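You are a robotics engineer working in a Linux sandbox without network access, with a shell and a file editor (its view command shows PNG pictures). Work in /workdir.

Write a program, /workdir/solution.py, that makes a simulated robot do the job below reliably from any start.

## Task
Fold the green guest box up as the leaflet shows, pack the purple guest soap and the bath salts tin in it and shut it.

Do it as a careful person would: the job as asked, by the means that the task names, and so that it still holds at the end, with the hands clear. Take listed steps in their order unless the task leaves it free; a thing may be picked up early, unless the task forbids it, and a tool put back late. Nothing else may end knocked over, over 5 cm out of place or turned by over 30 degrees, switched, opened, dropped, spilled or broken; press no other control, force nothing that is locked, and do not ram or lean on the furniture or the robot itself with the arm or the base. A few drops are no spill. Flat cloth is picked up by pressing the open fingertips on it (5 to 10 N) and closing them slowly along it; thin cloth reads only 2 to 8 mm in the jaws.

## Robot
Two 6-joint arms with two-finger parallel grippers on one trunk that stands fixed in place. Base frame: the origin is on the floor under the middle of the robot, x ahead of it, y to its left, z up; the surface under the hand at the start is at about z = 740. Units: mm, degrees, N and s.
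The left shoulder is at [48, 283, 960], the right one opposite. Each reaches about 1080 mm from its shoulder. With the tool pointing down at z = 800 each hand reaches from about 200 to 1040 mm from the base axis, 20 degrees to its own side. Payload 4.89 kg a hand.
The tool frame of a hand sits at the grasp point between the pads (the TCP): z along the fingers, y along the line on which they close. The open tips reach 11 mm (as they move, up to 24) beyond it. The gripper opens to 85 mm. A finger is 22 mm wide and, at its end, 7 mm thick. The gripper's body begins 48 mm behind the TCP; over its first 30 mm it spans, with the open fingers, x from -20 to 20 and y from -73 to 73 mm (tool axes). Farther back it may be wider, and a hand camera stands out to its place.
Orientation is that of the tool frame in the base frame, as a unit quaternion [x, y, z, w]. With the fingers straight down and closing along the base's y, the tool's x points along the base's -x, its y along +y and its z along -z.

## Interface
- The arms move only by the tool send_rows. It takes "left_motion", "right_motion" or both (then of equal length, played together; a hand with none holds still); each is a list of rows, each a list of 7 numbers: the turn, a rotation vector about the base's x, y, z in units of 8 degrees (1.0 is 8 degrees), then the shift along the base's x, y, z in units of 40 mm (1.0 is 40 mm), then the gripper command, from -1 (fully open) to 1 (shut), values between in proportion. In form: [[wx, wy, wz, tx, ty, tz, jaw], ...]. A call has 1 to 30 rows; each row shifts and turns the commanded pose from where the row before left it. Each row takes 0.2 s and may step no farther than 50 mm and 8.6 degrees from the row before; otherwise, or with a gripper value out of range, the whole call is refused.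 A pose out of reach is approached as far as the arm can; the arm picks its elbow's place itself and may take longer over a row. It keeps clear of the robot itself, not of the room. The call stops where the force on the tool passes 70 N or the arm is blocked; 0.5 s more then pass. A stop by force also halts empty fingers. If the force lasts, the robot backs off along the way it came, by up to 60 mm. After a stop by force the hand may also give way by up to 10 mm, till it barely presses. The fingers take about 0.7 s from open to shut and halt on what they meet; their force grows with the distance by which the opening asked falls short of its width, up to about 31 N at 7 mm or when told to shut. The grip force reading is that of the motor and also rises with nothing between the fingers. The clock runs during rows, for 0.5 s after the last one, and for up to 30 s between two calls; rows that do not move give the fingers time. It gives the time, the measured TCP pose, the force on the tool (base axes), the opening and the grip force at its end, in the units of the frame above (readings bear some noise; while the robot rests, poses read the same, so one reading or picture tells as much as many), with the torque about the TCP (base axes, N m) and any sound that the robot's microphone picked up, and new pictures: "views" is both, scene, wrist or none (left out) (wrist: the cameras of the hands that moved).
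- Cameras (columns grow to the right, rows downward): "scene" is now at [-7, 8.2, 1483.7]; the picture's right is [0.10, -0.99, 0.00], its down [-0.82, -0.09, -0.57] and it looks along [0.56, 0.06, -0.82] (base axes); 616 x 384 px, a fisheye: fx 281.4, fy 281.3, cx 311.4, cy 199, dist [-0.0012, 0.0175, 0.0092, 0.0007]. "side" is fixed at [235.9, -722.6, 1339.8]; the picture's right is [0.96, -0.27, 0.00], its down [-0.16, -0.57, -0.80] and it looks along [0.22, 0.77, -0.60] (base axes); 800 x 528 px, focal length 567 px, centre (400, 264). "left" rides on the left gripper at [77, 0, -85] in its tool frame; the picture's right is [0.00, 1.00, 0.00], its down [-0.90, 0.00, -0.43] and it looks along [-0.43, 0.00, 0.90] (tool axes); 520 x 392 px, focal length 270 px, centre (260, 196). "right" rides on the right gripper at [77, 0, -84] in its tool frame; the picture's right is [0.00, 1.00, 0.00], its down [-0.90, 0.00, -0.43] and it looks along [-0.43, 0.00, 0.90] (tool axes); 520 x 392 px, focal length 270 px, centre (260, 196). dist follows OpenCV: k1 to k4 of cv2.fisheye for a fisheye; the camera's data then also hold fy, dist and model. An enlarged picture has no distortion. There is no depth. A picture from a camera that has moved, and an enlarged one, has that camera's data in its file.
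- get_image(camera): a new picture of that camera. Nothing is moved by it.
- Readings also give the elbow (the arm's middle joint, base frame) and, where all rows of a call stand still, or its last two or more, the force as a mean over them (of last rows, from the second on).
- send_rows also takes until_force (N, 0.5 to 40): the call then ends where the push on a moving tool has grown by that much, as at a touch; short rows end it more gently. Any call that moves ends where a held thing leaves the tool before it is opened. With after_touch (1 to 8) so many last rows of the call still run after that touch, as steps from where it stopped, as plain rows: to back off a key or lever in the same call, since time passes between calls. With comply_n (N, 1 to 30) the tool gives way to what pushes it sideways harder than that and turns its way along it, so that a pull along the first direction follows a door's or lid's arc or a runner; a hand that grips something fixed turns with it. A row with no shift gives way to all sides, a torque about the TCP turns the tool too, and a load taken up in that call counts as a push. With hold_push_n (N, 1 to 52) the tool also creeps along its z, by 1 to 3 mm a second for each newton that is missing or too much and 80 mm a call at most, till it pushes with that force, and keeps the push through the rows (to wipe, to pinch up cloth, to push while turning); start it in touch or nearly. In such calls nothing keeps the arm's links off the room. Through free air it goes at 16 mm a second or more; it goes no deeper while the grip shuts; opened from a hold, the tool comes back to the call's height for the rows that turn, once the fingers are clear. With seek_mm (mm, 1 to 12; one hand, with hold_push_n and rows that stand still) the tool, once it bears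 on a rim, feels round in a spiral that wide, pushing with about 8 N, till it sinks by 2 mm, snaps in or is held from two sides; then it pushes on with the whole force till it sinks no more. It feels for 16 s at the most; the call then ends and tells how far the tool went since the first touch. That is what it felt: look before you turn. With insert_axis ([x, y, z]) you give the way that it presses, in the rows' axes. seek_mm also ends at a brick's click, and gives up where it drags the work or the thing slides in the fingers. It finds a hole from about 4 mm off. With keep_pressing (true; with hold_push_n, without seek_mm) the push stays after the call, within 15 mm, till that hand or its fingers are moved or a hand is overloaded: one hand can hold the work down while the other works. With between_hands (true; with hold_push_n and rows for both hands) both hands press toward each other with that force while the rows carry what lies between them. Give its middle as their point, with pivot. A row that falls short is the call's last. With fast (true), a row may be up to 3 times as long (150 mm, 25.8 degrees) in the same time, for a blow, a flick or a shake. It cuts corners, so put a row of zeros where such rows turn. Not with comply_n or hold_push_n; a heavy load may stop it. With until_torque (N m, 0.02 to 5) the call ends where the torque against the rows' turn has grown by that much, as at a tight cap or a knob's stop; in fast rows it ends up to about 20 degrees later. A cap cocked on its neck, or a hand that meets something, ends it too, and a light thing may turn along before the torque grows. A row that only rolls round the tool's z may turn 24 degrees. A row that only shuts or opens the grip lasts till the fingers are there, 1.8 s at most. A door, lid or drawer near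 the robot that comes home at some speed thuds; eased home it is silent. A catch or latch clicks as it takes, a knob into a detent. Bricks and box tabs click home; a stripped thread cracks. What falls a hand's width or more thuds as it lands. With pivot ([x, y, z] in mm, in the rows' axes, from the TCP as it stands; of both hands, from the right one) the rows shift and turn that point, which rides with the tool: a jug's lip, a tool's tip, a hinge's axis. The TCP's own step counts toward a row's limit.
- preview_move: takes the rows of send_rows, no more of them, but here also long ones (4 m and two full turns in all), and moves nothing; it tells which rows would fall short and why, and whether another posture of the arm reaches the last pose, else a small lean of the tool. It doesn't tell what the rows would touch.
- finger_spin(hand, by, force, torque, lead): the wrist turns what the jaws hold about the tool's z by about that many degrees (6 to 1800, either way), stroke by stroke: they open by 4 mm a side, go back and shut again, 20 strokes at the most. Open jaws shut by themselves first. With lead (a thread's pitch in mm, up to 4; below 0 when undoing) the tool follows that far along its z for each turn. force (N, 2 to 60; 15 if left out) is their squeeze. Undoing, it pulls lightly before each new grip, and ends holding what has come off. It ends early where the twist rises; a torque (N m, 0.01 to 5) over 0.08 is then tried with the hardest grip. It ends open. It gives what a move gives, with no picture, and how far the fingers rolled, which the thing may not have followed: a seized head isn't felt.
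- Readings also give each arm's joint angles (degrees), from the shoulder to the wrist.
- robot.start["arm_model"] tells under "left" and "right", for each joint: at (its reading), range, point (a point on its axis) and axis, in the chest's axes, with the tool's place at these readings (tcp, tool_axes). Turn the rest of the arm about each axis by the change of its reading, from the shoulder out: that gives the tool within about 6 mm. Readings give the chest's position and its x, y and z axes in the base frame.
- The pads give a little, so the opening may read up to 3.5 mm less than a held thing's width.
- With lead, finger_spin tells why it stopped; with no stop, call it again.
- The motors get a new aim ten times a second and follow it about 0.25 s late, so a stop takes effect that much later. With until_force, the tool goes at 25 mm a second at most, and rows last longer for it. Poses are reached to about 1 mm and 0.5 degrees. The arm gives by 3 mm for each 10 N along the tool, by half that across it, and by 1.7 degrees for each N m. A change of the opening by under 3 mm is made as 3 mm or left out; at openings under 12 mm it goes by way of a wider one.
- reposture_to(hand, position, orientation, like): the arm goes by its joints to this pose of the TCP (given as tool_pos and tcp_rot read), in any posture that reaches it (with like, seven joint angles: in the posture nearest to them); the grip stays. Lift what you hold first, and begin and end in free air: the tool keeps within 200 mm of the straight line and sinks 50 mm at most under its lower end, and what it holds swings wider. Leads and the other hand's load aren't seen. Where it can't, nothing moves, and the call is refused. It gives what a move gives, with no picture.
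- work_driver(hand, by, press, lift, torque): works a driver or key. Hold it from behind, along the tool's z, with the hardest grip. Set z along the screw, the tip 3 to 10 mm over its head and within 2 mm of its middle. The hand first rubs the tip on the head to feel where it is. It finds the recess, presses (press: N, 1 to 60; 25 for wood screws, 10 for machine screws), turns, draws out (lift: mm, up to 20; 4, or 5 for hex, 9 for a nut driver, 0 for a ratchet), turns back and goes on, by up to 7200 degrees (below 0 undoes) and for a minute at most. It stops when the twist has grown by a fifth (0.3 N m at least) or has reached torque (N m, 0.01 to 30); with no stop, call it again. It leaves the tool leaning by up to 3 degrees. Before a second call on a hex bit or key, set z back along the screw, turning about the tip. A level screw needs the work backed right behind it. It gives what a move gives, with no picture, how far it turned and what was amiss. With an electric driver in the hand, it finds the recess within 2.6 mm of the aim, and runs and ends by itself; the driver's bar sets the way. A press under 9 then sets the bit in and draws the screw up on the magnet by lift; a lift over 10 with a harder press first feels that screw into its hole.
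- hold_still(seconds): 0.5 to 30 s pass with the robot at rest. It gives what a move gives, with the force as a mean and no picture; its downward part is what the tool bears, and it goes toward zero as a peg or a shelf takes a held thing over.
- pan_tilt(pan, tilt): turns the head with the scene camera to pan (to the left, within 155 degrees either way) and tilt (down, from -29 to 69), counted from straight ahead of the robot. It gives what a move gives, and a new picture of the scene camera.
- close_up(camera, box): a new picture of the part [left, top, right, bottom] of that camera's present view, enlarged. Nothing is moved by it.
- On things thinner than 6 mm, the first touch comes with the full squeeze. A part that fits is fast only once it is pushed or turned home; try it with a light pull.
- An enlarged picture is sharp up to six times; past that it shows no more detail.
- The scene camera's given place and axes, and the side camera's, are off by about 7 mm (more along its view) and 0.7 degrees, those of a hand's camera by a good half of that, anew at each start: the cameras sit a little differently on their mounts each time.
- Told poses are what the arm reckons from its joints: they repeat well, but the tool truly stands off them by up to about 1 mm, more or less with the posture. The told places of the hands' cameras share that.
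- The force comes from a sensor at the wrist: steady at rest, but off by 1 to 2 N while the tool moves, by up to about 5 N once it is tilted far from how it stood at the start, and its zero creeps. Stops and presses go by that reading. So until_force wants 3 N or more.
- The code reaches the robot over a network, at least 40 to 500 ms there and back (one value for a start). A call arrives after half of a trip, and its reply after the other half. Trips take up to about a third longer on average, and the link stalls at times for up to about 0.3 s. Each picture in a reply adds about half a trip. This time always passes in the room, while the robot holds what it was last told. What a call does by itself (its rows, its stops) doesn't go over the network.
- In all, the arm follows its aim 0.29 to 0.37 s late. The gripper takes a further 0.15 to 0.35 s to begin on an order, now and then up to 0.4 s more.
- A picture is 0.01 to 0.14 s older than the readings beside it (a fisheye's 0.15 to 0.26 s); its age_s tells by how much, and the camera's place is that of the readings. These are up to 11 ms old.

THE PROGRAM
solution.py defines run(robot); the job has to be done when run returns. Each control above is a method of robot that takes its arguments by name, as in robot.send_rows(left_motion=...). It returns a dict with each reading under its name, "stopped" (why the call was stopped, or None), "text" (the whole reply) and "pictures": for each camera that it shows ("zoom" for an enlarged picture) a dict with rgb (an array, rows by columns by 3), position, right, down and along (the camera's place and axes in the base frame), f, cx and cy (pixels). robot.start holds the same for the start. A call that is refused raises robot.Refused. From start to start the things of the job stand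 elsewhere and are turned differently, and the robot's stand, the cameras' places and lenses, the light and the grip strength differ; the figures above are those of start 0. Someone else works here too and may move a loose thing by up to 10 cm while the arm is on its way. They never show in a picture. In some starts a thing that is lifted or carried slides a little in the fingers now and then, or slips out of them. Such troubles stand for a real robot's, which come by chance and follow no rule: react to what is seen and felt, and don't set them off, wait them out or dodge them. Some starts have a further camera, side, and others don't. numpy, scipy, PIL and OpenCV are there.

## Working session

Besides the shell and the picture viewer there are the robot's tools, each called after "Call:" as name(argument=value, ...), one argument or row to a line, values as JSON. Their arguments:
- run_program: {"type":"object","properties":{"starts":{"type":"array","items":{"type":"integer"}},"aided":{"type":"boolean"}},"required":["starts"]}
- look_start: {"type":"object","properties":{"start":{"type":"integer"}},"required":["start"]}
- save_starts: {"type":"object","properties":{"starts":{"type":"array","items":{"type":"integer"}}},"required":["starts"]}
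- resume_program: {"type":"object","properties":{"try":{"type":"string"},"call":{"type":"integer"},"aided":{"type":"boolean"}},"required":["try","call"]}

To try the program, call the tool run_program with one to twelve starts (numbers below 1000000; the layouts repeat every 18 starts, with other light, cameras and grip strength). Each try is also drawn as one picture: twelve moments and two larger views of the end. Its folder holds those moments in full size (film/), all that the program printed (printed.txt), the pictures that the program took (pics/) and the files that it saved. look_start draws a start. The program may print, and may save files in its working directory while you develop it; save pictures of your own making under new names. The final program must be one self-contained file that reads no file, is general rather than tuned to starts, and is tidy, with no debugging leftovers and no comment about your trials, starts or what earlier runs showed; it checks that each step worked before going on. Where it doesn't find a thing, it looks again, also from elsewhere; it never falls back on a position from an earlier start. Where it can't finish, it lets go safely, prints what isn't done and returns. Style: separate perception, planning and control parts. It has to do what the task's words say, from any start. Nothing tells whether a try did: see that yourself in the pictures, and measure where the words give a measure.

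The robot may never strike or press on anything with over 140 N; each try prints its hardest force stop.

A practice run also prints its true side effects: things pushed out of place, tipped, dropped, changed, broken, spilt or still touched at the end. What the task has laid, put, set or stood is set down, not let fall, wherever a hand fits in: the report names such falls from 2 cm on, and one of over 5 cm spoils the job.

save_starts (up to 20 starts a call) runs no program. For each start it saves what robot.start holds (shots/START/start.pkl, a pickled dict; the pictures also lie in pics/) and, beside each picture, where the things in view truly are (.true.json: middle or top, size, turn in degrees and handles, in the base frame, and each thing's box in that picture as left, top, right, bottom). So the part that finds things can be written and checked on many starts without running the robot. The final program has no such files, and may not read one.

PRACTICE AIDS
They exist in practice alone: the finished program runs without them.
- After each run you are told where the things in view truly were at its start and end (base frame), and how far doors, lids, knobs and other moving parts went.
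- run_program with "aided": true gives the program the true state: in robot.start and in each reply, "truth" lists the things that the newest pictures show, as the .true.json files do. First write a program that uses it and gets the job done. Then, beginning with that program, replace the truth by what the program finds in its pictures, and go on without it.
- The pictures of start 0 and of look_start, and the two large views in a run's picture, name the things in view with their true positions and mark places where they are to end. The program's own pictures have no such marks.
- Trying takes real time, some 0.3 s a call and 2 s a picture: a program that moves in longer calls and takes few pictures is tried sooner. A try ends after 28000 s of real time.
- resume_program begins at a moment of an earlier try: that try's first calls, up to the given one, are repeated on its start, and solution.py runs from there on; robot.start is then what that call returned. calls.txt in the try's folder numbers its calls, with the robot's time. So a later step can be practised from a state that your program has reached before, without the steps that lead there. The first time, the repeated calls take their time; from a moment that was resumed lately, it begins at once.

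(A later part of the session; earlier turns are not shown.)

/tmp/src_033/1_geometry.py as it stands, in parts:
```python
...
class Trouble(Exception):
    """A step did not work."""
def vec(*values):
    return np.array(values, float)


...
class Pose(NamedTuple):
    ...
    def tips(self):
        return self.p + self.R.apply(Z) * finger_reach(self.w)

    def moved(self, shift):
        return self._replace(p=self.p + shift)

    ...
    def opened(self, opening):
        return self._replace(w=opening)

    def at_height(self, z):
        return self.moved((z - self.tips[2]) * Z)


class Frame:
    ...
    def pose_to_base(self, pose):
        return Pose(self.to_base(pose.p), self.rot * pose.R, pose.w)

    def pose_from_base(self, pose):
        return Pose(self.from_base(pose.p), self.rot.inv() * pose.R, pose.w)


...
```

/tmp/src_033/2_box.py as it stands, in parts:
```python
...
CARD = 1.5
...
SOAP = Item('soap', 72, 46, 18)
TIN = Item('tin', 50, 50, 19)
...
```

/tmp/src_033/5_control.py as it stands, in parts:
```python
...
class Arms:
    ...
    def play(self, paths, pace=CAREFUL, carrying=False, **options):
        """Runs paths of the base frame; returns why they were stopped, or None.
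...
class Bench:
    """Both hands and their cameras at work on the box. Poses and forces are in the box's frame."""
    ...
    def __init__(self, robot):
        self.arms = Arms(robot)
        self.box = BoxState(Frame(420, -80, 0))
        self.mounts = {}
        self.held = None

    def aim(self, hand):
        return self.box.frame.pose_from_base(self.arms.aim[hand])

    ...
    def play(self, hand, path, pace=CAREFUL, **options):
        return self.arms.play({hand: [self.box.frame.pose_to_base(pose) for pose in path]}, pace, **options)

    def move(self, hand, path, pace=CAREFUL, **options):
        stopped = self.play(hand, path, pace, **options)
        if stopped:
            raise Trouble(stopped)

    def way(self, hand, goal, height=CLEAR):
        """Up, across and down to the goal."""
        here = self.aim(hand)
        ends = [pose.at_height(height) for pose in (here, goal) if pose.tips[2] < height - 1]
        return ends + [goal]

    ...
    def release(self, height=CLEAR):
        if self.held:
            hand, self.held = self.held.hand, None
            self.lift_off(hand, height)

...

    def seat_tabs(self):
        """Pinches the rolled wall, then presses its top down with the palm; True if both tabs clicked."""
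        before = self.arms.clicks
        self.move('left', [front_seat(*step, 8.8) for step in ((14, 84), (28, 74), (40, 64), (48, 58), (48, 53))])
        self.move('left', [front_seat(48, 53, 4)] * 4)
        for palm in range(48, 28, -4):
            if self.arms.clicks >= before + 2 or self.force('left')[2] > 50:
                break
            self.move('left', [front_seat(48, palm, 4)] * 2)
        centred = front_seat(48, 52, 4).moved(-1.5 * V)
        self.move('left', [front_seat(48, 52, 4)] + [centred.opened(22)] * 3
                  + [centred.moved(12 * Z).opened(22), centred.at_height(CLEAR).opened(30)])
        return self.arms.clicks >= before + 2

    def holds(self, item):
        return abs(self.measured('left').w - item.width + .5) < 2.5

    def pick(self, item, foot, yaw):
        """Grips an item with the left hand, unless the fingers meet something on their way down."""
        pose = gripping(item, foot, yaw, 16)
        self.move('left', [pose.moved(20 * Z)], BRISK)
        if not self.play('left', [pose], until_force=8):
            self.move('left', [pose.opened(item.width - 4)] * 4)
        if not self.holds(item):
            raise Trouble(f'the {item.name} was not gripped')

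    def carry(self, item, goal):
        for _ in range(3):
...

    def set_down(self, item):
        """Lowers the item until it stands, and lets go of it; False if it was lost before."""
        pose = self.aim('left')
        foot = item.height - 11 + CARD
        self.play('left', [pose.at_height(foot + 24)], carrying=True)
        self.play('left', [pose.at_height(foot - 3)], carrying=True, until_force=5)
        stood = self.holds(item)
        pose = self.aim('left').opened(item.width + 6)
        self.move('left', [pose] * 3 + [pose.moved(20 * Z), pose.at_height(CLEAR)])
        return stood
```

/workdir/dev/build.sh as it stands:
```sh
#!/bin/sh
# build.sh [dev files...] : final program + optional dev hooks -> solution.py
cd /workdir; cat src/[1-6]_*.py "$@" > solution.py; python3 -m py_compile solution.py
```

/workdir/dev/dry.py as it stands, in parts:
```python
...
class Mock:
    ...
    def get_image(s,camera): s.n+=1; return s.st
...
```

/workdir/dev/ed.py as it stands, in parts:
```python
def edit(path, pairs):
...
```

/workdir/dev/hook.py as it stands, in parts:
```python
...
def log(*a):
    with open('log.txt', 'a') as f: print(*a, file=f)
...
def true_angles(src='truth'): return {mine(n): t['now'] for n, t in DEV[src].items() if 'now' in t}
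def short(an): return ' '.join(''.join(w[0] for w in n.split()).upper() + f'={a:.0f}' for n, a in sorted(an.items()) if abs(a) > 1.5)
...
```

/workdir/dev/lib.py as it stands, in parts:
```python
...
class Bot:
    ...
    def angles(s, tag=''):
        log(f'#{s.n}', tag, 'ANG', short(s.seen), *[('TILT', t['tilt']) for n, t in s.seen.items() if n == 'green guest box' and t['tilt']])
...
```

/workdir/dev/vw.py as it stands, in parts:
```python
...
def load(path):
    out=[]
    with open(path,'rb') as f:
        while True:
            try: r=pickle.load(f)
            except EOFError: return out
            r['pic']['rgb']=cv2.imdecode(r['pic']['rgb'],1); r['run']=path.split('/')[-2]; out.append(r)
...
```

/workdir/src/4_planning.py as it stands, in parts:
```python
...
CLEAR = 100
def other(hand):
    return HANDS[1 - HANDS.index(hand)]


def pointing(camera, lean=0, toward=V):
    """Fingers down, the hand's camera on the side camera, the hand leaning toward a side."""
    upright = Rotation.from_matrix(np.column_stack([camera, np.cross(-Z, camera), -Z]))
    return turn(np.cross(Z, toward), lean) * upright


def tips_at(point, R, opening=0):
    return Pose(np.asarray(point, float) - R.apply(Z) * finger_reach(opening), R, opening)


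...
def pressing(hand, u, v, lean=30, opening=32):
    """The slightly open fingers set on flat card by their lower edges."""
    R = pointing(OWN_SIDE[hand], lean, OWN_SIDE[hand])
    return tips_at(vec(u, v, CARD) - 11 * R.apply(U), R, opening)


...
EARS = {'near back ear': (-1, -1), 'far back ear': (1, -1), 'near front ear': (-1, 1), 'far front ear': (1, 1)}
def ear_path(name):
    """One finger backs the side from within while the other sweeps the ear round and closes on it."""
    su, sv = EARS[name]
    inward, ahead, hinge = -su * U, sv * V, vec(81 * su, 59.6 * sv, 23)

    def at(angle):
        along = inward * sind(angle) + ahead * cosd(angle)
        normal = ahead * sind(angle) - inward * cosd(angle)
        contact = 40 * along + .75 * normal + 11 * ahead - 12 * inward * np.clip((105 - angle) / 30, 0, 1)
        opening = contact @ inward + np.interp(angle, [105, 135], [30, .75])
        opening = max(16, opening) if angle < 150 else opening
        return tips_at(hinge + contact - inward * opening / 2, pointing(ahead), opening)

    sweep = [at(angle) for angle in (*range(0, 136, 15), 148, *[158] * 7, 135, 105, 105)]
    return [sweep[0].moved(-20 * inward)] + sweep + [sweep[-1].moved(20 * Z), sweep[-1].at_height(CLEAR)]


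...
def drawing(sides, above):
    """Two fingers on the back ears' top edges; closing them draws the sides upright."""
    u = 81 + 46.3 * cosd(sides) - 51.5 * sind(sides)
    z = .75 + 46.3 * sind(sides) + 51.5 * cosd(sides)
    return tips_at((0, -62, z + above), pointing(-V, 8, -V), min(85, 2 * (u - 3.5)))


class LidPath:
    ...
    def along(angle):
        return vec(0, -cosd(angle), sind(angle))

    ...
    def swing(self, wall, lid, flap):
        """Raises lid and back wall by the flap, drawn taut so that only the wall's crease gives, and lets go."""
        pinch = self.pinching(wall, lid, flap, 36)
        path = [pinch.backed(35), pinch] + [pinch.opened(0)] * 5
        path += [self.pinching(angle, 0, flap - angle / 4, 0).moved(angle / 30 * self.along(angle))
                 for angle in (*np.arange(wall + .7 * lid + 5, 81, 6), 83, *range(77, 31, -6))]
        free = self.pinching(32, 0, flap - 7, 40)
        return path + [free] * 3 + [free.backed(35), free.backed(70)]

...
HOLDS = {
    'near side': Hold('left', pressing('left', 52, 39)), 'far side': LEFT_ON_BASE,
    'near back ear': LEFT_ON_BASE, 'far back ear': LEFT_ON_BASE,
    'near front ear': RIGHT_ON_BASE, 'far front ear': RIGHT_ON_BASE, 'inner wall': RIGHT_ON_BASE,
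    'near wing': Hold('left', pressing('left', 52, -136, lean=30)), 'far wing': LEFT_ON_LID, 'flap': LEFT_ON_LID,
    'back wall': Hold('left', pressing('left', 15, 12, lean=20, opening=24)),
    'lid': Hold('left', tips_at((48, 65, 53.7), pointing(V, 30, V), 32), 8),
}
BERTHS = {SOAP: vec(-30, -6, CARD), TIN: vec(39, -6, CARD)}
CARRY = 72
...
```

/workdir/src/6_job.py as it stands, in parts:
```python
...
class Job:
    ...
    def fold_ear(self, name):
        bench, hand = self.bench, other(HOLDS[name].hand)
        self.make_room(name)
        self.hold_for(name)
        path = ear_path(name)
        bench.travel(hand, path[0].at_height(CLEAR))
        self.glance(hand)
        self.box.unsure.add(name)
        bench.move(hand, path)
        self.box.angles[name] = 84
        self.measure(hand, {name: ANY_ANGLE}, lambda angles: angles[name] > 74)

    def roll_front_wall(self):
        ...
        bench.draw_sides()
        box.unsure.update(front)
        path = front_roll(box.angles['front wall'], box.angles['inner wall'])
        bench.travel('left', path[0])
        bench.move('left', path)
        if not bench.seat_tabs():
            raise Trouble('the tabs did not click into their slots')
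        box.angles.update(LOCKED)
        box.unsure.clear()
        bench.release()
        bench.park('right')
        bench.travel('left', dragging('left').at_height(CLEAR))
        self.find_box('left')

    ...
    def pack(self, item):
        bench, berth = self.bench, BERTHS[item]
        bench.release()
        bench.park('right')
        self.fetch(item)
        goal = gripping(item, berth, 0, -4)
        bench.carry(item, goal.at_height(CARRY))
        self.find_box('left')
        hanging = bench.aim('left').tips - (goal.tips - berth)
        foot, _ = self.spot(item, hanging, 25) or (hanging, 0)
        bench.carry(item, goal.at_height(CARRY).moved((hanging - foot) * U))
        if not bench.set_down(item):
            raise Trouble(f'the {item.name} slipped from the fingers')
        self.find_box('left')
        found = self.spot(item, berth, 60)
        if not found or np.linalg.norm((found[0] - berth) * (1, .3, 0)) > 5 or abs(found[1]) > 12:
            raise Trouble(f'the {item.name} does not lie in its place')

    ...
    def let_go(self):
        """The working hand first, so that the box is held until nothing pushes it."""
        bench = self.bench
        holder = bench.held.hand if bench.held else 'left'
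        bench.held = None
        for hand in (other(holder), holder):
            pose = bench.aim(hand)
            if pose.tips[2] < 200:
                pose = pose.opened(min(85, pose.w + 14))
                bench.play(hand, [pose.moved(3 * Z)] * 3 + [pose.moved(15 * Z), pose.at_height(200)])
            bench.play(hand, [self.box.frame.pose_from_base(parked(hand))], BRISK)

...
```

```bash
cd /workdir; python3 - <<'E'
exec(open('dev/ed.py').read())
edit('4_planning.py',[
('''    """One finger backs the side from within while the other sweeps the ear round and closes on it."""
    su, sv = EARS[name]
''','''    """One finger backs the side while the other sweeps the ear round and closes on it.

    The back ears have to rest past square, or the rising back wall jams on their lower corners.
    """
    su, sv = EARS[name]
    over = (158,) * 7 if sv > 0 else (156,) + (170,) * 9
'''),
("148, *[158] * 7, 135, 105, 105)]","148, *over, 135, 105, 105)]"),
("tips_at((0, -62, z + above), pointing(-V, 8, -V)","tips_at((0, -59, z + above), pointing(-V, 8, -V)"),
('''        """Raises lid and back wall by the flap, drawn taut so that only the wall's crease gives, and lets go."""''',
 '''        """Raises lid and back wall as one by the flap, which breaks the wall's crease alone, and lets go."""'''),
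("flap - angle / 4, 0).moved(angle / 30 * self.along(angle))\n","flap - angle / 4, 0)\n"),
("pressing('left', 15, 12, lean=20, opening=24)","pressing('left', 15, -8, lean=18, opening=24)"),
("BERTHS = {SOAP: vec(-30, -6, CARD), TIN: vec(39, -6, CARD)}","BERTHS = {SOAP: vec(-30, -3, CARD), TIN: vec(39, -3, CARD)}"),
])
edit('5_control.py',[
("        self.held = None\n\n    def aim","        self.held = None\n        self.load = None\n\n    def aim"),
("    def seat_tabs(self):",'''    def leave_back_ears(self):
        """Strokes the ears inward as the fingers come off them."""
        pose = self.aim('right')
        self.move('right', [pose.moved(vec(0, *step)) for step in ((3, 3), (7, 4), (11, 5))])
        self.release()

    def seat_tabs(self):'''),
('''            raise Trouble(f'the {item.name} was not gripped')
''','''            raise Trouble(f'the {item.name} was not gripped')
        self.load = item, self.box.frame.pose_to_base(self.aim('left'))
'''),
(('    def set_down(self, item):',None),'''    def set_down(self, item, foot):
        """Lowers the item until it stands, and lets go of it; False if it was lost before."""
        pose = self.aim('left')
        self.play('left', [pose.at_height(foot + 24)], carrying=True)
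        self.play('left', [pose.at_height(foot - 3)], carrying=True, until_force=5)
        stood, self.load = self.holds(item), None
        pose = self.aim('left').opened(item.width + 6)
        self.play('left', [pose] * 3 + [pose.moved(20 * Z), pose.at_height(CLEAR)])
        return stood

    def put_back(self):
        """Returns an item that is still in the fingers to where it was taken from."""
        if self.load and self.holds(self.load[0]):
            item, origin = self.load[0], self.box.frame.pose_from_base(self.load[1])
            self.play('left', self.way('left', origin.at_height(CLEAR)), carrying=True)
            self.set_down(item, origin.tips[2])
        self.load = None
'''),
])
edit('6_job.py',[
("        bench, hand = self.bench, other(HOLDS[name].hand)\n","        bench, hand = self.bench, other(HOLDS[name].hand)\n        rest, least = (92, 85) if 'back' in name else (84, 74)\n"),
("        self.box.angles[name] = 84\n","        self.box.angles[name] = rest\n"),
("angles[name] > 74","angles[name] > least"),
("        box.unsure.clear()\n        bench.release()\n","        box.unsure.clear()\n        bench.leave_back_ears()\n"),
("bench.set_down(item):","bench.set_down(item, goal.tips[2]):"),
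("        bench.held = None\n        for hand in (other","        bench.held = None\n        bench.put_back()\n        for hand in (other"),
])
E
sed -i "s/^PROBE = .*/PROBE = ('shut_lid', 'crease_back_wall', 'draw_sides', 'leave_back_ears')/" dev/hook.py
V=1 python3 dev/dry2.py 3 6 10 2>&1 | cut -c1-330; dev/build.sh dev/hook.py
```

```text
3 [ 394. -116.   27.] t=338 joint 8 near wing/right j2; arms 12 shut_lid/link/link2; leaflet 15 far wing/right f-1; table 34 crease_back_wall/right link;
   arms #18far side:22(link/link2) #22far side:17(w3/link2) #49roll_front_wall:16(link/w3) #65roll_front_wall:23(link/w3) #66roll_front_wall:24(link/w3) #77near wing:19(link/link) #82far wing:21(w3/link) #87far wing:20(link/link) #134shut_lid:14(link/link) #135shut_lid:12(link/link2) #136shut_lid:12(link/link2)
   leaflet #83far wing:18(right f-1) #84far wing:15(right f-1) #85far wing:15(right f-1) #86far wing:20(right f-1)
6 [ 362. -219.   19.] t=414 joint 7 near wing/right j2; arms 12 shut_lid/link/link2; leaflet 25 near front ear/right f-1; table 34 crease_back_wall/right link; near side:[ 12.  20. -22.] near back ear:[66. 20. -9.] inner wall:[-24. -40.   0.] near wing:[ 24. 160.   9.] far wing:[-54. -20.   3.]
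   arms #23far side:22(link/link2) #27far side:17(w3/link2) #74roll_front_wall:16(link/w3) #90roll_front_wall:23(link/w3) #91roll_front_wall:24(link/w3) #107near wing:19(link/link) #124far wing:20(link/link) #171shut_lid:14(link/link) #172shut_lid:12(link/link2) #173shut_lid:12(link/link2) #174shut_lid:20(link/link2)
   joint #44far back ear:7(right j2) #103near wing:7(right j2) #104near wing:7(right j2) #105near wing:7(right j2) #138crease_back_wall:8(right j2)
   leaflet #46near front ear:25(right f-1)
10 [365. -28. -15.] t=351 joint 8 crease_back_wall/right j2; arms 12 shut_lid/link/link2; leaflet 19 far wing/right f-1; table 34 crease_back_wall/right link; near wing:[18. 40. 18.]
   arms #18far side:21(w2/w3) #22far side:17(w3/link2) #49roll_front_wall:16(link/w3) #65roll_front_wall:23(link/w3) #66roll_front_wall:24(link/w3) #82near wing:19(link/link) #87far wing:21(w3/link) #92far wing:20(link/link) #139shut_lid:14(link/link) #140shut_lid:12(link/link2) #141shut_lid:12(link/link2) #142shut_lid:19(link/l
   leaflet #88far wing:22(right f-1) #89far wing:19(right f-1) #90far wing:19(right f-1) #91far wing:26(right f-1)
```

Call:
run_program(
  starts=[3,8,7,6],
  aided=true,
)

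```text
start 3: the program ran to its end; ended at 496 s after 254 calls; force stops 0; side effects: none; picture: runs/035_start3/film.png
truly, at the start (base frame, mm): green guest box middle [394.0, -115.0, 741.0], turned -153.0 degrees; purple guest soap middle [441.0, 224.0, 754.0], turned 47.0 degrees; green guest box inside top [394.0, -117.0, 742.0], turned -153.0 degrees; bath salts tin middle [374.0, 293.0, 754.0], turned 36.0 degrees; guest box leaflet middle [745.0, -129.0, 873.0], turned -95.0 degrees; red soap tray middle [407.0, 258.0, 745.0], turned 44.0 degrees; green guest box left lid wing middle [561.0, -230.0, 741.0], turned to 0.0 degrees (shut 90.0, open 0.0); green guest box left back ear middle [530.0, -146.0, 741.0], turned to 0.0 degrees (shut 90.0, open 0.0); green guest box left front ear middle [450.0, 13.0, 741.0], turned to -0.0 degrees (shut 90.0, open 0.0); green guest box lid middle [473.0, -271.0, 741.0], turned to -0.0 degrees (shut 90.0, open 0.0); green guest box lid flap middle [509.0, -344.0, 741.0], turned to -0.0 degrees (shut 90.0, open 0.0); green guest box left side middle [490.0, -67.0, 741.0], turned to -0.0 degrees (shut 90.0, open 0.0); green guest box back wall middle [434.0, -195.0, 741.0], turned to -0.0 degrees (shut 90.0, open 0.0); green guest box inner wall middle [327.0, 16.0, 741.0], turned to -0.0 degrees (shut 90.0, open 0.0); green guest box right lid wing middle [387.0, -318.0, 741.0], turned to 0.0 degrees (shut 90.0, open 0.0); green guest box wall top middle [340.0, -10.0, 741.0], turned to -0.0 degrees (shut 90.0, open 0.0)
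truly, at the end (base frame, mm): green guest box middle [384.0, -140.0, 741.0], turned -151.0 degrees; purple guest soap middle [361.0, -158.0, 751.0], turned 29.0 degrees; green guest box inside top [385.0, -141.0, 742.0], turned -151.0 degrees; bath salts tin middle [421.0, -124.0, 752.0], turned 36.0 degrees; red soap tray middle [407.0, 258.0, 745.0], turned 44.0 degrees; green guest box right back ear middle [367.0, -218.0, 768.0], turned to 89.5 degrees (shut 90.0, open 0.0); green guest box back wall middle [415.0, -195.0, 768.0], turned to 88.8 degrees (shut 90.0, open 0.0); green guest box right lid wing middle [319.0, -179.0, 774.0], turned to 94.6 degrees (shut 90.0, open 0.0); green guest box left back ear middle [458.0, -167.0, 767.0], turned to 90.0 degrees (shut 90.0, open 0.0)
truly, parts that move: green guest box left lid wing turns from 90 (shut) to 0 (open) degrees: 0 at the start, 0 to 95.5 on the way, 95 at the end; green guest box left back ear turns from 90 (shut) to 0 (open) degrees: 0 at the start, -0.3 to 109.3 on the way, 90 at the end; green guest box left front ear turns from 90 (shut) to 0 (open) degrees: -0 at the start, -0.3 to 157.9 on the way, 89.6 at the end; green guest box lid turns from 90 (shut) to 0 (open) degrees: -0 at the start, -0.2 to 91.9 on the way, 91.9 at the end; green guest box lid flap turns from 90 (shut) to 0 (open) degrees: -0 at the start, -0 to 104.1 on the way, 88.2 at the end; green guest box left side turns from 90 (shut) to 0 (open) degrees: -0 at the start, -0 to 91.6 on the way, 91.3 at the end; green guest box back wall turns from 90 (shut) to 0 (open) degrees: -0 at the start, -0 to 88.8 on the way, 88.8 at the end; green guest box inner wall turns from 90 (shut) to 0 (open) degrees: -0 at the start, -0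 to 136 on the way, 90.2 at the end
The box is folded, packed and shut.

start 8: the program ran to its end; ended at 337 s after 151 calls; force stops 1, the hardest at 70 N; side effects: none; picture: runs/035_start8/film.png
truly, at the start (base frame, mm): green guest box middle [388.0, -210.0, 741.0], turned 171.0 degrees; purple guest soap middle [501.0, 129.0, 754.0], turned -49.0 degrees; green guest box inside top [388.0, -211.0, 742.0], turned 171.0 degrees; bath salts tin middle [577.0, 188.0, 754.0], turned -60.0 degrees; red soap tray middle [539.0, 159.0, 745.0], turned -52.0 degrees; guest box leaflet middle [709.0, -241.0, 873.0], turned -94.0 degrees; green guest box left back ear middle [480.0, -314.0, 741.0], turned to 0.0 degrees (shut 90.0, open 0.0); green guest box left side middle [495.0, -227.0, 741.0], turned to -0.0 degrees (shut 90.0, open 0.0); green guest box left lid wing middle [457.0, -401.0, 741.0], turned to 0.0 degrees (shut 90.0, open 0.0); green guest box left front ear middle [508.0, -139.0, 741.0], turned to -0.0 degrees (shut 90.0, open 0.0); green guest box inner wall middle [411.0, -64.0, 741.0], turned to -0.0 degrees (shut 90.0, open 0.0); green guest box back wall middle [374.0, -298.0, 741.0], turned to -0.0 degrees (shut 90.0, open 0.0); green guest box lid middle [361.0, -383.0, 741.0], turned to -0.0 degrees (shut 90.0, open 0.0); green guest box wall top middle [406.0, -93.0, 741.0], turned to -0.0 degrees (shut 90.0, open 0.0); green guest box front wall middle [402.0, -122.0, 741.0], turned to -0.0 degrees (shut 90.0, open 0.0); green guest box lid flap middle [348.0, -463.0, 741.0], turned to -0.0 degrees (shut 90.0, open 0.0)
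truly, at the end (base frame, mm): green guest box middle [361.0, -118.0, 741.0], turned -147.0 degrees; purple guest soap middle [501.0, 129.0, 754.0], turned -49.0 degrees; green guest box inside top [361.0, -119.0, 742.0], turned -147.0 degrees; bath salts tin middle [577.0, 188.0, 754.0], turned -60.0 degrees; red soap tray middle [539.0, 159.0, 745.0], turned -52.0 degrees; green guest box lid flap middle [501.0, -332.0, 741.0], turned to 0.0 degrees (shut 90.0, open 0.0); green guest box right lid wing middle [377.0, -320.0, 741.0], turned to 0.0 degrees (shut 90.0, open 0.0); green guest box lid middle [457.0, -264.0, 741.0], turned to -0.2 degrees (shut 90.0, open 0.0); green guest box right back ear middle [342.0, -200.0, 775.0], turned to 92.5 degrees (shut 90.0, open 0.0); green guest box left lid wing middle [540.0, -213.0, 741.0], turned to 0.0 degrees (shut 90.0, open 0.0); green guest box back wall middle [410.0, -193.0, 741.0], turned to 0.1 degrees (shut 90.0, open 0.0); green guest box inner wall middle [283.0, 0.0, 766.0], turned to 25.2 degrees (shut 90.0, open 0.0); green guest box left front ear middle [376.0, -32.0, 775.0], turned to 83.0 degrees (shut 90.0, open 0.0); guest box leaflet middle [709.0, -241.0, 873.0], turned -94.0 degrees
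truly, parts that move: green guest box left back ear turns from 90 (shut) to 0 (open) degrees: 0 at the start, -0.2 to 92.2 on the way, 87.7 at the end; green guest box left side turns from 90 (shut) to 0 (open) degrees: -0 at the start, -0 to 91.6 on the way, 74 at the end; green guest box left lid wing turns from 90 (shut) to 0 (open) degrees: 0 at the start, 0 to 0 on the way, 0 at the end; green guest box left front ear turns from 90 (shut) to 0 (open) degrees: -0 at the start, -0.2 to 85.7 on the way, 83 at the end; green guest box inner wall turns from 90 (shut) to 0 (open) degrees: -0 at the start, -0 to 30.9 on the way, 25.2 at the end; green guest box back wall turns from 90 (shut) to 0 (open) degrees: -0 at the start, -0 to 0.5 on the way, 0.1 at the end; green guest box lid turns from 90 (shut) to 0 (open) degrees: -0 at the start, -0.2 to -0 on the way, -0.2 at the end; green guest box wall top turns from 90 (shut) to 0 (open) degrees: -0 at the start, -0 to 14.4 on the way, 1 at the end
Gave up locking the front wall: the tabs did not click into their slots. Not done: locking the front wall, folding the near wing up, folding the far wing up, folding the flap up, creasing the back wall, packing the soap, packing the tin, shutting the lid.

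start 7: the program ran to its end; ended at 539 s after 294 calls; force stops 0; side effects: none; picture: runs/035_start7/film.png
truly, at the start (base frame, mm): green guest box middle [440.0, -99.0, 741.0], turned -179.0 degrees; purple guest soap middle [511.0, 188.0, 754.0], turned 90.0 degrees; green guest box inside top [440.0, -100.0, 742.0], turned -179.0 degrees; bath salts tin middle [415.0, 193.0, 754.0], turned 79.0 degrees; guest box leaflet middle [785.0, -119.0, 873.0], turned -82.0 degrees; green guest box left back ear middle [550.0, -185.0, 741.0], turned to 0.0 degrees (shut 90.0, open 0.0); green guest box left lid wing middle [541.0, -274.0, 741.0], turned to 0.0 degrees (shut 90.0, open 0.0); green guest box left side middle [548.0, -96.0, 741.0], turned to -0.0 degrees (shut 90.0, open 0.0); red soap tray middle [463.0, 190.0, 745.0], turned 87.0 degrees; green guest box lid middle [444.0, -273.0, 741.0], turned to -0.0 degrees (shut 90.0, open 0.0); green guest box back wall middle [442.0, -188.0, 741.0], turned to -0.0 degrees (shut 90.0, open 0.0); green guest box left front ear middle [546.0, -7.0, 741.0], turned to -0.0 degrees (shut 90.0, open 0.0); green guest box lid flap middle [445.0, -355.0, 741.0], turned to -0.0 degrees (shut 90.0, open 0.0); green guest box inner wall middle [437.0, 49.0, 741.0], turned to -0.0 degrees (shut 90.0, open 0.0); green guest box front wall middle [438.0, -9.0, 741.0], turned to -0.0 degrees (shut 90.0, open 0.0); green guest box wall top middle [437.0, 20.0, 741.0], turned to -0.0 degrees (shut 90.0, open 0.0)
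truly, at the end (base frame, mm): green guest box middle [454.0, -103.0, 741.0], turned -169.0 degrees; purple guest soap middle [428.0, -112.0, 751.0], turned 11.0 degrees; green guest box inside top [454.0, -104.0, 742.0], turned -169.0 degrees; bath salts tin middle [494.0, -100.0, 752.0], turned 80.0 degrees; red soap tray middle [463.0, 190.0, 745.0], turned 87.0 degrees; green guest box wall top middle [443.0, -44.0, 795.0], turned to 88.8 degrees (shut 90.0, open 0.0); green guest box right back ear middle [415.0, -171.0, 767.0], turned to 89.8 degrees (shut 90.0, open 0.0)
truly, parts that move: green guest box left back ear turns from 90 (shut) to 0 (open) degrees: 0 at the start, -0.2 to 102.5 on the way, 89.9 at the end; green guest box left lid wing turns from 90 (shut) to 0 (open) degrees: 0 at the start, 0 to 95.5 on the way, 94.8 at the end; green guest box left side turns from 90 (shut) to 0 (open) degrees: -0 at the start, -0 to 91.6 on the way, 91.3 at the end; green guest box lid turns from 90 (shut) to 0 (open) degrees: -0 at the start, -0.2 to 93.9 on the way, 93.8 at the end; green guest box back wall turns from 90 (shut) to 0 (open) degrees: -0 at the start, -0 to 87.9 on the way, 87.9 at the end; green guest box left front ear turns from 90 (shut) to 0 (open) degrees: -0 at the start, -0.2 to 90.1 on the way, 89.6 at the end; green guest box lid flap turns from 90 (shut) to 0 (open) degrees: -0 at the start, -0 to 104.3 on the way, 86 at the end; green guest box inner wall turns from 90 (shut) to 0 (open) degrees: -0 at the start, -0 to 133.8 on the way, 90.5 at the end
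The box is folded, packed and shut.

start 6: the program ran to its end; ended at 568 s after 327 calls; force stops 0; side effects: none; picture: runs/035_start6/film.png
truly, at the start (base frame, mm): green guest box middle [362.0, -219.0, 741.0], turned -161.0 degrees; purple guest soap middle [310.0, 84.0, 754.0], turned -90.0 degrees; green guest box inside top [363.0, -220.0, 742.0], turned -161.0 degrees; bath salts tin middle [405.0, 80.0, 754.0], turned -101.0 degrees; green guest box lid middle [419.0, -384.0, 741.0], turned to -0.0 degrees (shut 90.0, open 0.0); green guest box lid flap middle [446.0, -461.0, 741.0], turned to -0.0 degrees (shut 90.0, open 0.0); green guest box left lid wing middle [513.0, -355.0, 741.0], turned to 0.0 degrees (shut 90.0, open 0.0); green guest box back wall middle [391.0, -303.0, 741.0], turned to -0.0 degrees (shut 90.0, open 0.0); green guest box right lid wing middle [328.0, -419.0, 741.0], turned to 0.0 degrees (shut 90.0, open 0.0); green guest box left back ear middle [493.0, -268.0, 741.0], turned to 0.0 degrees (shut 90.0, open 0.0); green guest box right back ear middle [289.0, -338.0, 741.0], turned to 0.0 degrees (shut 90.0, open 0.0); guest box leaflet middle [677.0, -287.0, 873.0], turned -105.0 degrees; red soap tray middle [357.0, 82.0, 745.0], turned -93.0 degrees; green guest box left side middle [464.0, -184.0, 741.0], turned to -0.0 degrees (shut 90.0, open 0.0); green guest box left front ear middle [435.0, -100.0, 741.0], turned to -0.0 degrees (shut 90.0, open 0.0); green guest box right side middle [260.0, -255.0, 741.0], turned to -0.0 degrees (shut 90.0, open 0.0)
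truly, at the end (base frame, mm): green guest box middle [398.0, -81.0, 741.0], turned -178.0 degrees; purple guest soap middle [370.0, -86.0, 751.0], turned -178.0 degrees; green guest box inside top [398.0, -82.0, 742.0], turned -178.0 degrees; bath salts tin middle [435.0, -83.0, 751.0], turned -76.0 degrees; red soap tray middle [358.0, 82.0, 745.0], turned -93.0 degrees; guest box leaflet middle [680.0, -287.0, 873.0], turned -105.0 degrees; green guest box wall top middle [396.0, -21.0, 795.0], turned to 89.3 degrees (shut 90.0, open 0.0); green guest box front wall middle [396.0, -19.0, 768.0], turned to 89.5 degrees (shut 90.0, open 0.0); green guest box left front ear middle [447.0, -19.0, 767.0], turned to 89.6 degrees (shut 90.0, open 0.0); green guest box inner wall middle [396.0, -24.0, 768.0], turned to 90.0 degrees (shut 90.0, open 0.0); green guest box lid flap middle [396.0, -27.0, 771.0], turned to 87.0 degrees (shut 90.0, open 0.0); green guest box right front ear middle [345.0, -23.0, 768.0], turned to 89.6 degrees (shut 90.0, open 0.0)
truly, parts that move: green guest box lid turns from 90 (shut) to 0 (open) degrees: -0 at the start, -0.2 to 92.9 on the way, 92.9 at the end; green guest box lid flap turns from 90 (shut) to 0 (open) degrees: -0 at the start, -0 to 104.9 on the way, 87 at the end; green guest box left lid wing turns from 90 (shut) to 0 (open) degrees: 0 at the start, 0 to 95.6 on the way, 94.8 at the end; green guest box back wall turns from 90 (shut) to 0 (open) degrees: -0 at the start, -0 to 87.8 on the way, 87.8 at the end; green guest box right lid wing turns from 90 (shut) to 0 (open) degrees: 0 at the start, 0 to 95.5 on the way, 94.5 at the end; green guest box left back ear turns from 90 (shut) to 0 (open) degrees: 0 at the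 start, -0.3 to 106.7 on the way, 89.6 at the end; green guest box right back ear turns from 90 (shut) to 0 (open) degrees: 0 at the start, -0.2 to 106.3 on the way, 89.5 at the end; green guest box left side turns from 90 (shut) to 0 (open) degrees: -0 at the start, -0 to 91.6 on the way, 91.3 at the end
The box is folded, packed and shut.
```

```bash
cd /workdir; cp -r src /tmp/src_035; grep -H '!!' runs/035_*/log.txt | cut -c1-170; sed -n '/== roll_front_wall/,$p' runs/035_start8/log.txt | sed -E 's/ (FFE|NFE)=[0-9]+//g; s/(left|right)_mean[^|]*//; s/roll_front_wall/rfw/' | cut -c1-175 | head -70
```

```text
runs/035_start6/log.txt:#268 !! Trouble the tin slipped from the fingers 
runs/035_start7/log.txt:#107 !! Trouble the tabs did not click into their slots 
runs/035_start7/log.txt:#233 !! Trouble the tin was not gripped 
runs/035_start8/log.txt:#117 !! Trouble stopped in row 2 (left hand): the force on the tool passed its limit at 70 N (the readings are from after the stop); the commanded
runs/035_start8/log.txt:#147 !! Trouble the tabs did not click into their slots 
#96 == rfw  t182
  #97 rfw t184 L(-0.3 89.9 139.6) e(-0.3 -0.2 -0.4) F(-0 0 -0) w36.5 
  #98 rfw t188 L(0.6 168.0 99.9) e(0.6 -1.0 -0.2) F(1 0 0) w36.5 
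#99 LOC err(0.4 -0.3 -0.1) truemoved(-0.3 0.1 0.4) FBE=92 FS=70 IW=26 NBE=92 NS=70 0.1s
  #101 rfw t198 L(-0.1 137.7 106.3) e(-0.1 0.3 0) F(0 -0 -0) w36.8 
  #102 rfw t199 L(-0.5 200.9 109.7) e(-0.5 0.9 -0.3) F(-0 -0 -1) w0.0 
  #103 lift_off t201 R(-1.6 -1.4 100.7) e(0.8 0.2 0.7) F(1 -2 0) w26.8 
  #104 rfw t203 R(0.3 -58.5 111.5) e(0.3 0.5 0.9) F(1 -0 0) w84.8 
#105 LOC err(0.1 -0.3 0.2) truemoved(-0.2 0.4 0.0) FBE=92 FS=70 FW=31 IW=26 NBE=92 NS=70 0.2s
#105 RANGE front wall 32 true 31.3 inner wall 27 true 25.7 4.4s
  #106 draw_sides t209 R(-0.2 -59.1 68.8) e(-0.2 -0.1 0.2) F(0 -1 1) w84.8  | FBE=92 FS=70 FW=31 IW=26 NBE=92 NS=70 (-0.1 0.3 -0.2)
  #108 draw_sides t224 R(1.2 -59.1 44.1) e(1.1 -0.2 4.5) F(0 -1 16) w50.5  | FBE=92 FS=92 IW=26 NBE=93 NS=92 (0.3 0.2 -0.2)
  #110 rfw t225 L(-0.5 170.6 43.4) e(-0.5 0.2 0.3) F(0 0 0) w0.0 
  #111 rfw t229 L(-0.4 58.0 23.6) e(-0.3 1.1 0.3) F(0 -0 0) w11.2 
  #113 seat_tabs t233 L(-26.4 59.0 24.2) e(0.1 0.1 4.8) F(-3 1 16) w9.2 
  #114 seat_tabs t236 L(-26.5 60.8 24.1) e(0 0.6 4.7) F(-1 2 16) w3.5  
  #115 seat_tabs t237 L(-26.5 60.3 23.9) e(0.0 0.2 9.6) F(-4 7 34) w4.0 
  #116 seat_tabs t238 L(-26.4 60.2 23.8) e(0.0 0.0 13.5) F(-5 6 43) w4.0 
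  #117 seat_tabs t239 L(-25.7 60.1 23.5) e(0.0 0.0 0.0) F(-2 4 31) w4.0 stopped in row 2 (left hand): the force on the tool passed its limit at 70 N (the readings are from aft
#117 !! Trouble stopped in row 2 (left hand): the force on the tool passed its limit at 70 N (the readings are from after the stop); the commanded pose is now the measured one
  #118 let_go t242 L(-25.8 59.4 199.9) e(-0.1 -0.7 -0.2) F(0 -1 -1) w18.5 
  #119 let_go t244 L(251.6 382.2 249.3) e(-0.5 0.6 -0.7) F(0 0 -0) w0.0 
  #120 let_go t247 R(0.9 -60.0 199.0) e(-0.3 -0.2 -1.2) F(0 -1 0) w63.5 
  #121 let_go t251 R(-136.9 -409.0 248.8) e(0.1 -1.5 -1.2) F(0 -0 1) w0.0 
#121 == rfw  t251
  #122 hold_for t254 R(-0.5 -3.2 98.3) e(-0.5 -0.7 -1.7) F(1 -2 1) w24.0 
#123 LOC err(-0.1 -0.7 0.3) truemoved(-5.9 1.5 3.1) FBE=89 FS=74 FW=9 IW=25 NBE=92 NS=74 0.2s
  #124 press t256 R(0.4 -2.4 19.0) e(0.3 0 0) F(1 -1 1) w24.0 T-0.13 
  #125 press t258 R(0.8 -2.4 7.1) e(0.8 -0.1 10.0) F(-3 0 34) w25.2 T-0.41 
  #126 rfw t261 L(0.3 89.7 139.5) e(0.3 -0.4 -0.5) F(0 0 -0) w36.0 
#127 LOC FAIL truemoved(0.1 0.7 -0.3) FBE=89 FS=74 FW=9 IW=25 NBE=92 NS=74 0.6s
#127 RANGE front wall 9 true 9.1 inner wall 25 true 25.2 4.5s
  #128 rfw t270 L(-0.5 165.6 100.8) e(-0.6 0.7 0.9) F(2 0 -0) w36.0 
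#129 LOC err(0.2 -0.4 0.1) truemoved(0.1 0.7 -0.3) FBE=89 FS=74 FW=9 IW=25 NBE=92 NS=74 0.1s
  #131 rfw t279 L(-0.2 137.7 105.8) e(-0.2 0.4 -0.5) F(1 0 0) w36.0 
  #132 rfw t281 L(0.0 200.0 110.0) e(0.1 0.1 0.0) F(0 -0 -0) w0.0 
  #133 lift_off t282 R(-0.2 -2.5 99.6) e(-0.1 0.4 -0.4) F(1 -1 0) w28.0 
  #134 rfw t284 R(0.3 -58.9 110.6) e(0.3 0.1 -0.1) F(0 0 0) w85.0 
#135 LOC err(0.0 -0.6 0.1) truemoved(0.1 0.4 0.1) FBE=89 FS=73 FW=34 IW=26 NBE=92 NS=74 0.2s
#135 RANGE front wall 35 true 33.5 inner wall 24 true 25.8 4.5s
  #136 draw_sides t290 R(0.1 -58.6 69.0) e(0.1 0.3 0.3) F(1 -0 1) w85.0  | FBE=89 FS=73 FW=34 IW=26 NBE=92 NS=74 (0.0 0.6 -0.2)
  #138 draw_sides t308 R(0.6 -59.0 44.6) e(0.4 -0.1 5.3) F(0 0 16) w48.8  | FBE=90 FS=92 IW=25 NBE=93 NS=92 (0.3 0.4 -0.2)
  #140 rfw t310 L(0.1 168.0 47.2) e(0.1 -0.3 0.7) F(0 0 1) w0.0 
  #141 rfw t315 L(-0.4 57.3 23.2) e(-0.4 0.5 -0.1) F(0 0 0) w12.0 
  #142 seat_tabs t318 L(-26.8 58.7 24.5) e(-0.3 -0.1 5.0) F(-2 2 16) w9.2 
  #143 seat_tabs t319 L(-26.8 60.2 24.4) e(-0.2 0.2 4.9) F(-1 4 15) w5.5  
  #144 seat_tabs t320 L(-26.8 60.0 24.1) e(-0.2 0.0 9.7) F(-5 6 32) w5.5 
  #145 seat_tabs t322 L(-26.7 59.6 23.8) e(-0.2 -0.4 13.5) F(-8 9 46) w6.0 
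  #146 seat_tabs t323 L(-26.5 59.1 23.3) e(0 -0.8 17.1) F(-10 10 57) w6.0 
  #147 seat_tabs t326 L(-26.8 59.2 100.1) e(-0.5 0.5 -0.4) F(1 -2 -1) w30.0 
#147 !! Trouble the tabs did not click into their slots 
  #148 let_go t328 L(-24.9 59.0 200.2) e(0.1 0.4 0.2) F(1 -1 -0) w44.0 
  #149 let_go t331 L(279.6 364.3 249.0) e(-0.8 0 -1.0) F(0 0 -0) w0.0 
  #150 let_go t334 R(-0.3 -59.0 200.5) e(-0.3 0.4 0.4) F(-0 -1 0) w63.2 
  #151 let_go t337 R(-156.8 -399.4 249.9) e(-0.8 0.2 -0.1) F(0 0 0) w0.0 
```

```bash
cd /workdir; for r in 035_start3 035_start7 035_start6 033_start10; do echo == $r; sed -n '/== roll_front_wall/,/== fold_edge near wing/p' runs/$r/log.txt | grep -E "seat_tabs|RANGE|leave_back|LOC" -B0 | grep -vE "^#[0-9]+ LOC.*FS=7" | sed -E 's/ (FFE|NFE)=[0-9]+//g; s/(left|right)_mean[^|]*//; s/seat_tabs/st/' | cut -c1-150; done; ls runs/035_start8/film; grep -n "roll_front_wall t" runs/035_start{3,6,7}/log.txt | grep "L(-\?0.. 5" | cut -c1-140
```

```text
== 035_start3
--
#84 RANGE front wall 34 true 33.4 inner wall 24 true 26.4 4.6s
--
  #97 st t232 L(-26.3 58.3 19.9) e(0.5 -0.5 0.2) F(1 2 4) w9.7 
  #98 st t235 L(-26.7 60.2 19.7) e(0.0 0.0 0.1) F(1 2 2) w6.4  
  #99 st t236 L(-26.8 60.0 18.4) e(0.0 -0.1 3.8) F(-0 5 13) w6.4 
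  #100 st t237 L(-25.9 60.1 16.9) e(0.7 -0.1 6.5) F(-2 6 21) w6.4 
  #101 st t238 L(-25.6 59.9 15.0) e(0.8 -0.3 8.9) F(-2 7 30) w6.8 
  #102 st t240 L(-25.1 60.0 13.5) e(1.1 -0.2 11.5) F(-3 8 37) w6.8  heard: click, click
  #103 st t242 L(-26.6 58.7 100.7) e(-0.4 0.1 0.2) F(1 2 2) w30.4 
  #104 leave_back_ears t244 R(-0.2 -47.9 43.7) e(-0.3 0.0 -0.6) F(-1 0 1) w48.8  | FBE=109 FS=91 FW=90 IW=90 NBE=110 NS=89 WT=89 (-6.5 -2.4 3.9)
--
#109 LOC err(-1.0 -1.4 -0.1) truemoved(-5.7 -2.7 4.1) FBE=93 FS=91 FW=90 IW=90 NBE=92 NS=89 WT=89 0.2s
== 035_start7
--
#90 RANGE front wall 35 true 32.9 inner wall 20 true 26.0 5.3s
--
  #102 st t217 L(-26.8 57.7 25.2) e(-0.1 -1.1 5.5) F(-2 0 17) w8.9 
  #103 st t218 L(-27.2 59.9 24.7) e(-0.5 -0.4 5.1) F(-3 2 17) w4.8  
  #104 st t220 L(-27.0 59.8 24.2) e(-0.5 -0.5 9.8) F(-6 3 32) w4.8 
  #105 st t221 L(-26.9 59.1 23.9) e(-0.5 -1.1 13.7) F(-10 4 45) w4.8 
  #106 st t222 L(-26.7 58.7 23.6) e(-0.5 -1.4 17.5) F(-12 5 55) w5.2 
  #107 st t224 L(-26.7 58.1 99.6) e(-0.4 -0.7 -0.9) F(1 -2 -1) w29.6 
--
--
#117 RANGE front wall 11 true 9.5 inner wall 22 true 25.4 4.4s
--
--
#125 RANGE front wall 36 true 34.5 inner wall 23 true 26.0 4.6s
--
  #133 st t301 L(-26.5 58.6 19.8) e(0.3 -0.2 0.2) F(2 -2 0) w9.2 
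  #134 st t303 L(-26.1 60.4 19.5) e(0.7 0.3 -0.1) F(3 -2 -2) w6.7  
  #135 st t304 L(-26.1 60.3 19.1) e(0.8 0.3 4.4) F(-2 -0 13) w6.7 
  #136 st t306 L(-25.7 60.3 18.0) e(1.0 0.2 7.5) F(-1 1 21) w6.7 
  #137 st t307 L(-25.2 60.5 15.6) e(1.3 0.3 9.4) F(-3 3 31) w7.0 
  #138 st t308 L(-24.5 60.6 14.0) e(1.8 0.3 12.0) F(-4 4 36) w7.8  heard: click, click
  #139 st t310 L(-26.6 59.2 99.9) e(-0.3 0.4 -0.6) F(1 -1 -2) w29.6 
  #140 leave_back_ears t311 R(-0.4 -48.1 43.4) e(-0.4 -0.2 -0.7) F(-1 -0 2) w47.7  | FBE=102 FS=91 FW=90 IW=90 NBE=103 NS=91 WT=89 (-7.5 0.9 2.6)
--
#145 LOC err(1.4 -0.7 -0.1) truemoved(-5.0 0.4 2.4) FBE=93 FS=91 FW=90 IW=90 NBE=93 NS=91 WT=89 0.2s
== 035_start6
--
#129 RANGE front wall 38 true 36.3 inner wall 20 true 25.7 4.4s
--
  #137 st t276 L(-26.6 58.5 20.7) e(0.2 -0.2 1.0) F(-1 -2 4) w8.5 
  #138 st t278 L(-26.8 59.4 18.9) e(0 -0.6 -0.7) F(-0 -2 2) w6.4  
  #139 st t279 L(-26.8 59.3 18.4) e(0.1 -0.7 3.8) F(-3 0 12) w6.4 
  #140 st t281 L(-26.1 59.5 17.1) e(0.6 -0.6 6.7) F(-5 3 22) w6.4 
  #141 st t282 L(-25.4 59.7 15.6) e(1.0 -0.5 9.4) F(-7 1 29) w6.9 
  #142 st t283 L(-25.2 59.7 14.1) e(1.0 -0.4 12.1) F(-9 3 38) w6.9 
  #143 st t284 L(-24.6 59.6 12.1) e(1.4 -0.6 14.4) F(-9 3 44) w6.9  heard: click, click
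  #144 st t287 L(-25.6 58.9 100.5) e(0.6 0.3 0.0) F(-1 1 2) w30.4 
  #145 leave_back_ears t288 R(-0.1 -47.5 43.6) e(-0.1 0.4 -0.5) F(0 0 2) w47.6  | FBE=107 FS=91 FW=90 IW=90 NBE=106 NS=91 WT=90 (-2.3 0.9 1.4)
--
#150 LOC err(-0.1 -0.6 0) truemoved(-1.9 0.9 1.3) FBE=93 FS=91 FW=90 IW=90 NBE=91 NS=91 WT=90 0.2s
== 033_start10
--
#96 RANGE front wall 36 true 35.0 inner wall 23 true 26.0 6.7s
--
  #111 st t202 L(-27.1 58.9 20.2) e(-0.4 0.2 0.5) F(3 -0 0) w9.9 
  #112 st t204 L(-27.6 60.6 19.8) e(-0.8 0.4 0.3) F(3 0 1) w6.3  
  #113 st t205 L(-27.4 60.7 18.7) e(-0.6 0.6 4.1) F(0 1 12) w6.3 
  #114 st t206 L(-27.1 60.6 17.8) e(-0.3 0.4 7.3) F(-2 2 25) w6.9 
  #115 st t207 L(-26.8 60.6 15.9) e(-0.3 0.3 9.6) F(-2 3 33) w7.3 
  #116 st t208 L(-26.0 60.7 13.4) e(0.3 0.4 11.4) F(-4 4 38) w7.3  heard: click, click
  #117 st t210 L(-26.7 59.8 100.6) e(-0.5 1.0 0.2) F(2 1 0) w30.0 
--
#121 LOC err(-0.3 2.1 0.1) truemoved(-4.1 -1.5 2.0) FBE=86 FS=91 FW=90 IW=92 NBE=84 NS=91 WT=87 0.2s
00_0s.png
01_20s.png
02_49s.png
03_66s.png
04_92s.png
05_113s.png
06_151s.png
07_178s.png
08_224s.png
09_251s.png
10_308s.png
11_337s.png
runs/035_start3/log.txt:101:  #95 roll_front_wall t227 L(0.5 54.4 25.7) e(0.4 -2.4 2.4) F(1 -1 7) w13.2 
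runs/035_start6/log.txt:147:  #135 roll_front_wall t272 L(0.7 55.2 23.1) e(0.5 -1.9 -0.2) F(-1 1 2) w12.0 
runs/035_start7/log.txt:109:  #101 roll_front_wall t214 L(-0.8 56.2 22.4) e(-0.8 -0.8 -0.9) F(-1 0 1) w11.1 
```

```bash
cd /workdir; cat > dev/e20.py <<'E'

class Done(BaseException): pass
def snap(bench, tag):
    for cam in ('scene', 'left', 'right', 'side'):
        try: bench.arms.robot.get_image(camera=cam)
        except Exception as e: continue
        log('   SNAP', tag, cam, short(true_angles('seen')))
def seat_tabs(self):
    snap(self, 'rolled'); raise Done()
Bench.seat_tabs = seat_tabs
_run3 = run
def run(robot):
    try: _run3(robot)
    except Done: pass
E
python3 dev/resume.py 035_start8 96 dev/e20.py
```

```text
roll_front_wall  {'near side': 73, 'far side': 73, 'near back ear': 91, 'far back ear': 91, 'near front ear': 84, 'far front ear': 83, 'inner wall': 27} set() ['near front ear']
```

Call:
resume_program(
  try="035_start8",
  call=96,
  aided=true,
)

```text
start 8: the program ran to its end; ended at 235 s after 19 calls; force stops 0; side effects: guest box right back ear is still touched; guest box left back ear is still touched; picture: runs/036_start8/film.png
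truly, at the start (base frame, mm): green guest box middle [388.0, -210.0, 741.0], turned 171.0 degrees; purple guest soap middle [501.0, 129.0, 754.0], turned -49.0 degrees; green guest box inside top [388.0, -211.0, 742.0], turned 171.0 degrees; bath salts tin middle [577.0, 188.0, 754.0], turned -60.0 degrees; red soap tray middle [539.0, 159.0, 745.0], turned -52.0 degrees; guest box leaflet middle [709.0, -241.0, 873.0], turned -94.0 degrees; green guest box left back ear middle [480.0, -314.0, 741.0], turned to 0.0 degrees (shut 90.0, open 0.0); green guest box left side middle [495.0, -227.0, 741.0], turned to -0.0 degrees (shut 90.0, open 0.0); green guest box left lid wing middle [457.0, -401.0, 741.0], turned to 0.0 degrees (shut 90.0, open 0.0); green guest box left front ear middle [508.0, -139.0, 741.0], turned to -0.0 degrees (shut 90.0, open 0.0); green guest box inner wall middle [411.0, -64.0, 741.0], turned to -0.0 degrees (shut 90.0, open 0.0); green guest box back wall middle [374.0, -298.0, 741.0], turned to -0.0 degrees (shut 90.0, open 0.0); green guest box lid middle [361.0, -383.0, 741.0], turned to -0.0 degrees (shut 90.0, open 0.0); green guest box wall top middle [406.0, -93.0, 741.0], turned to -0.0 degrees (shut 90.0, open 0.0); green guest box front wall middle [402.0, -122.0, 741.0], turned to -0.0 degrees (shut 90.0, open 0.0); green guest box lid flap middle [348.0, -463.0, 741.0], turned to -0.0 degrees (shut 90.0, open 0.0)
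truly, at the end (base frame, mm): green guest box middle [373.0, -114.0, 741.0], turned -154.0 degrees; purple guest soap middle [501.0, 129.0, 754.0], turned -49.0 degrees; green guest box inside top [373.0, -115.0, 742.0], turned -154.0 degrees; bath salts tin middle [577.0, 188.0, 754.0], turned -60.0 degrees; green guest box right front ear middle [300.0, -80.0, 767.0], turned to 85.4 degrees (shut 90.0, open 0.0); green guest box front wall middle [333.0, -33.0, 741.0], turned to -0.0 degrees (shut 90.0, open 0.0); green guest box left front ear middle [391.0, -35.0, 767.0], turned to 85.0 degrees (shut 90.0, open 0.0); green guest box left back ear middle [445.0, -144.0, 767.0], turned to 91.8 degrees (shut 90.0, open 0.0); green guest box right back ear middle [352.0, -189.0, 767.0], turned to 92.9 degrees (shut 90.0, open 0.0); green guest box back wall middle [412.0, -194.0, 741.0], turned to 0.1 degrees (shut 90.0, open 0.0); green guest box wall top middle [321.0, -7.0, 741.0], turned to 1.3 degrees (shut 90.0, open 0.0); green guest box inner wall middle [309.0, 16.0, 753.0], turned to 25.5 degrees (shut 90.0, open 0.0); green guest box right side middle [301.0, -149.0, 768.0], turned to 91.6 degrees (shut 90.0, open 0.0); green guest box left side middle [445.0, -78.0, 768.0], turned to 91.6 degrees (shut 90.0, open 0.0); green guest box lid middle [449.0, -271.0, 741.0], turned to -0.1 degrees (shut 90.0, open 0.0); green guest box left lid wing middle [539.0, -231.0, 741.0], turned to 0.0 degrees (shut 90.0, open 0.0)
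truly, parts that move: green guest box left back ear turns from 90 (shut) to 0 (open) degrees: 0 at the start, -0.2 to 92.1 on the way, 91.8 at the end; green guest box left side turns from 90 (shut) to 0 (open) degrees: -0 at the start, -0 to 91.6 on the way, 91.6 at the end; green guest box left lid wing turns from 90 (shut) to 0 (open) degrees: 0 at the start, 0 to 0 on the way, 0 at the end; green guest box left front ear turns from 90 (shut) to 0 (open) degrees: -0 at the start, -0.2 to 85 on the way, 85 at the end; green guest box inner wall turns from 90 (shut) to 0 (open) degrees: -0 at the start, -0 to 30.6 on the way, 25.5 at the end; green guest box back wall turns from 90 (shut) to 0 (open) degrees: -0 at the start, -0 to 0.1 on the way, 0.1 at the end; green guest box lid turns from 90 (shut) to 0 (open) degrees: -0 at the start, -0.1 to -0 on the way, -0.1 at the end; green guest box wall top turns from 90 (shut) to 0 (open) degrees: -0 at the start, -0 to 14.4 on the way, 1.3 at the end
```

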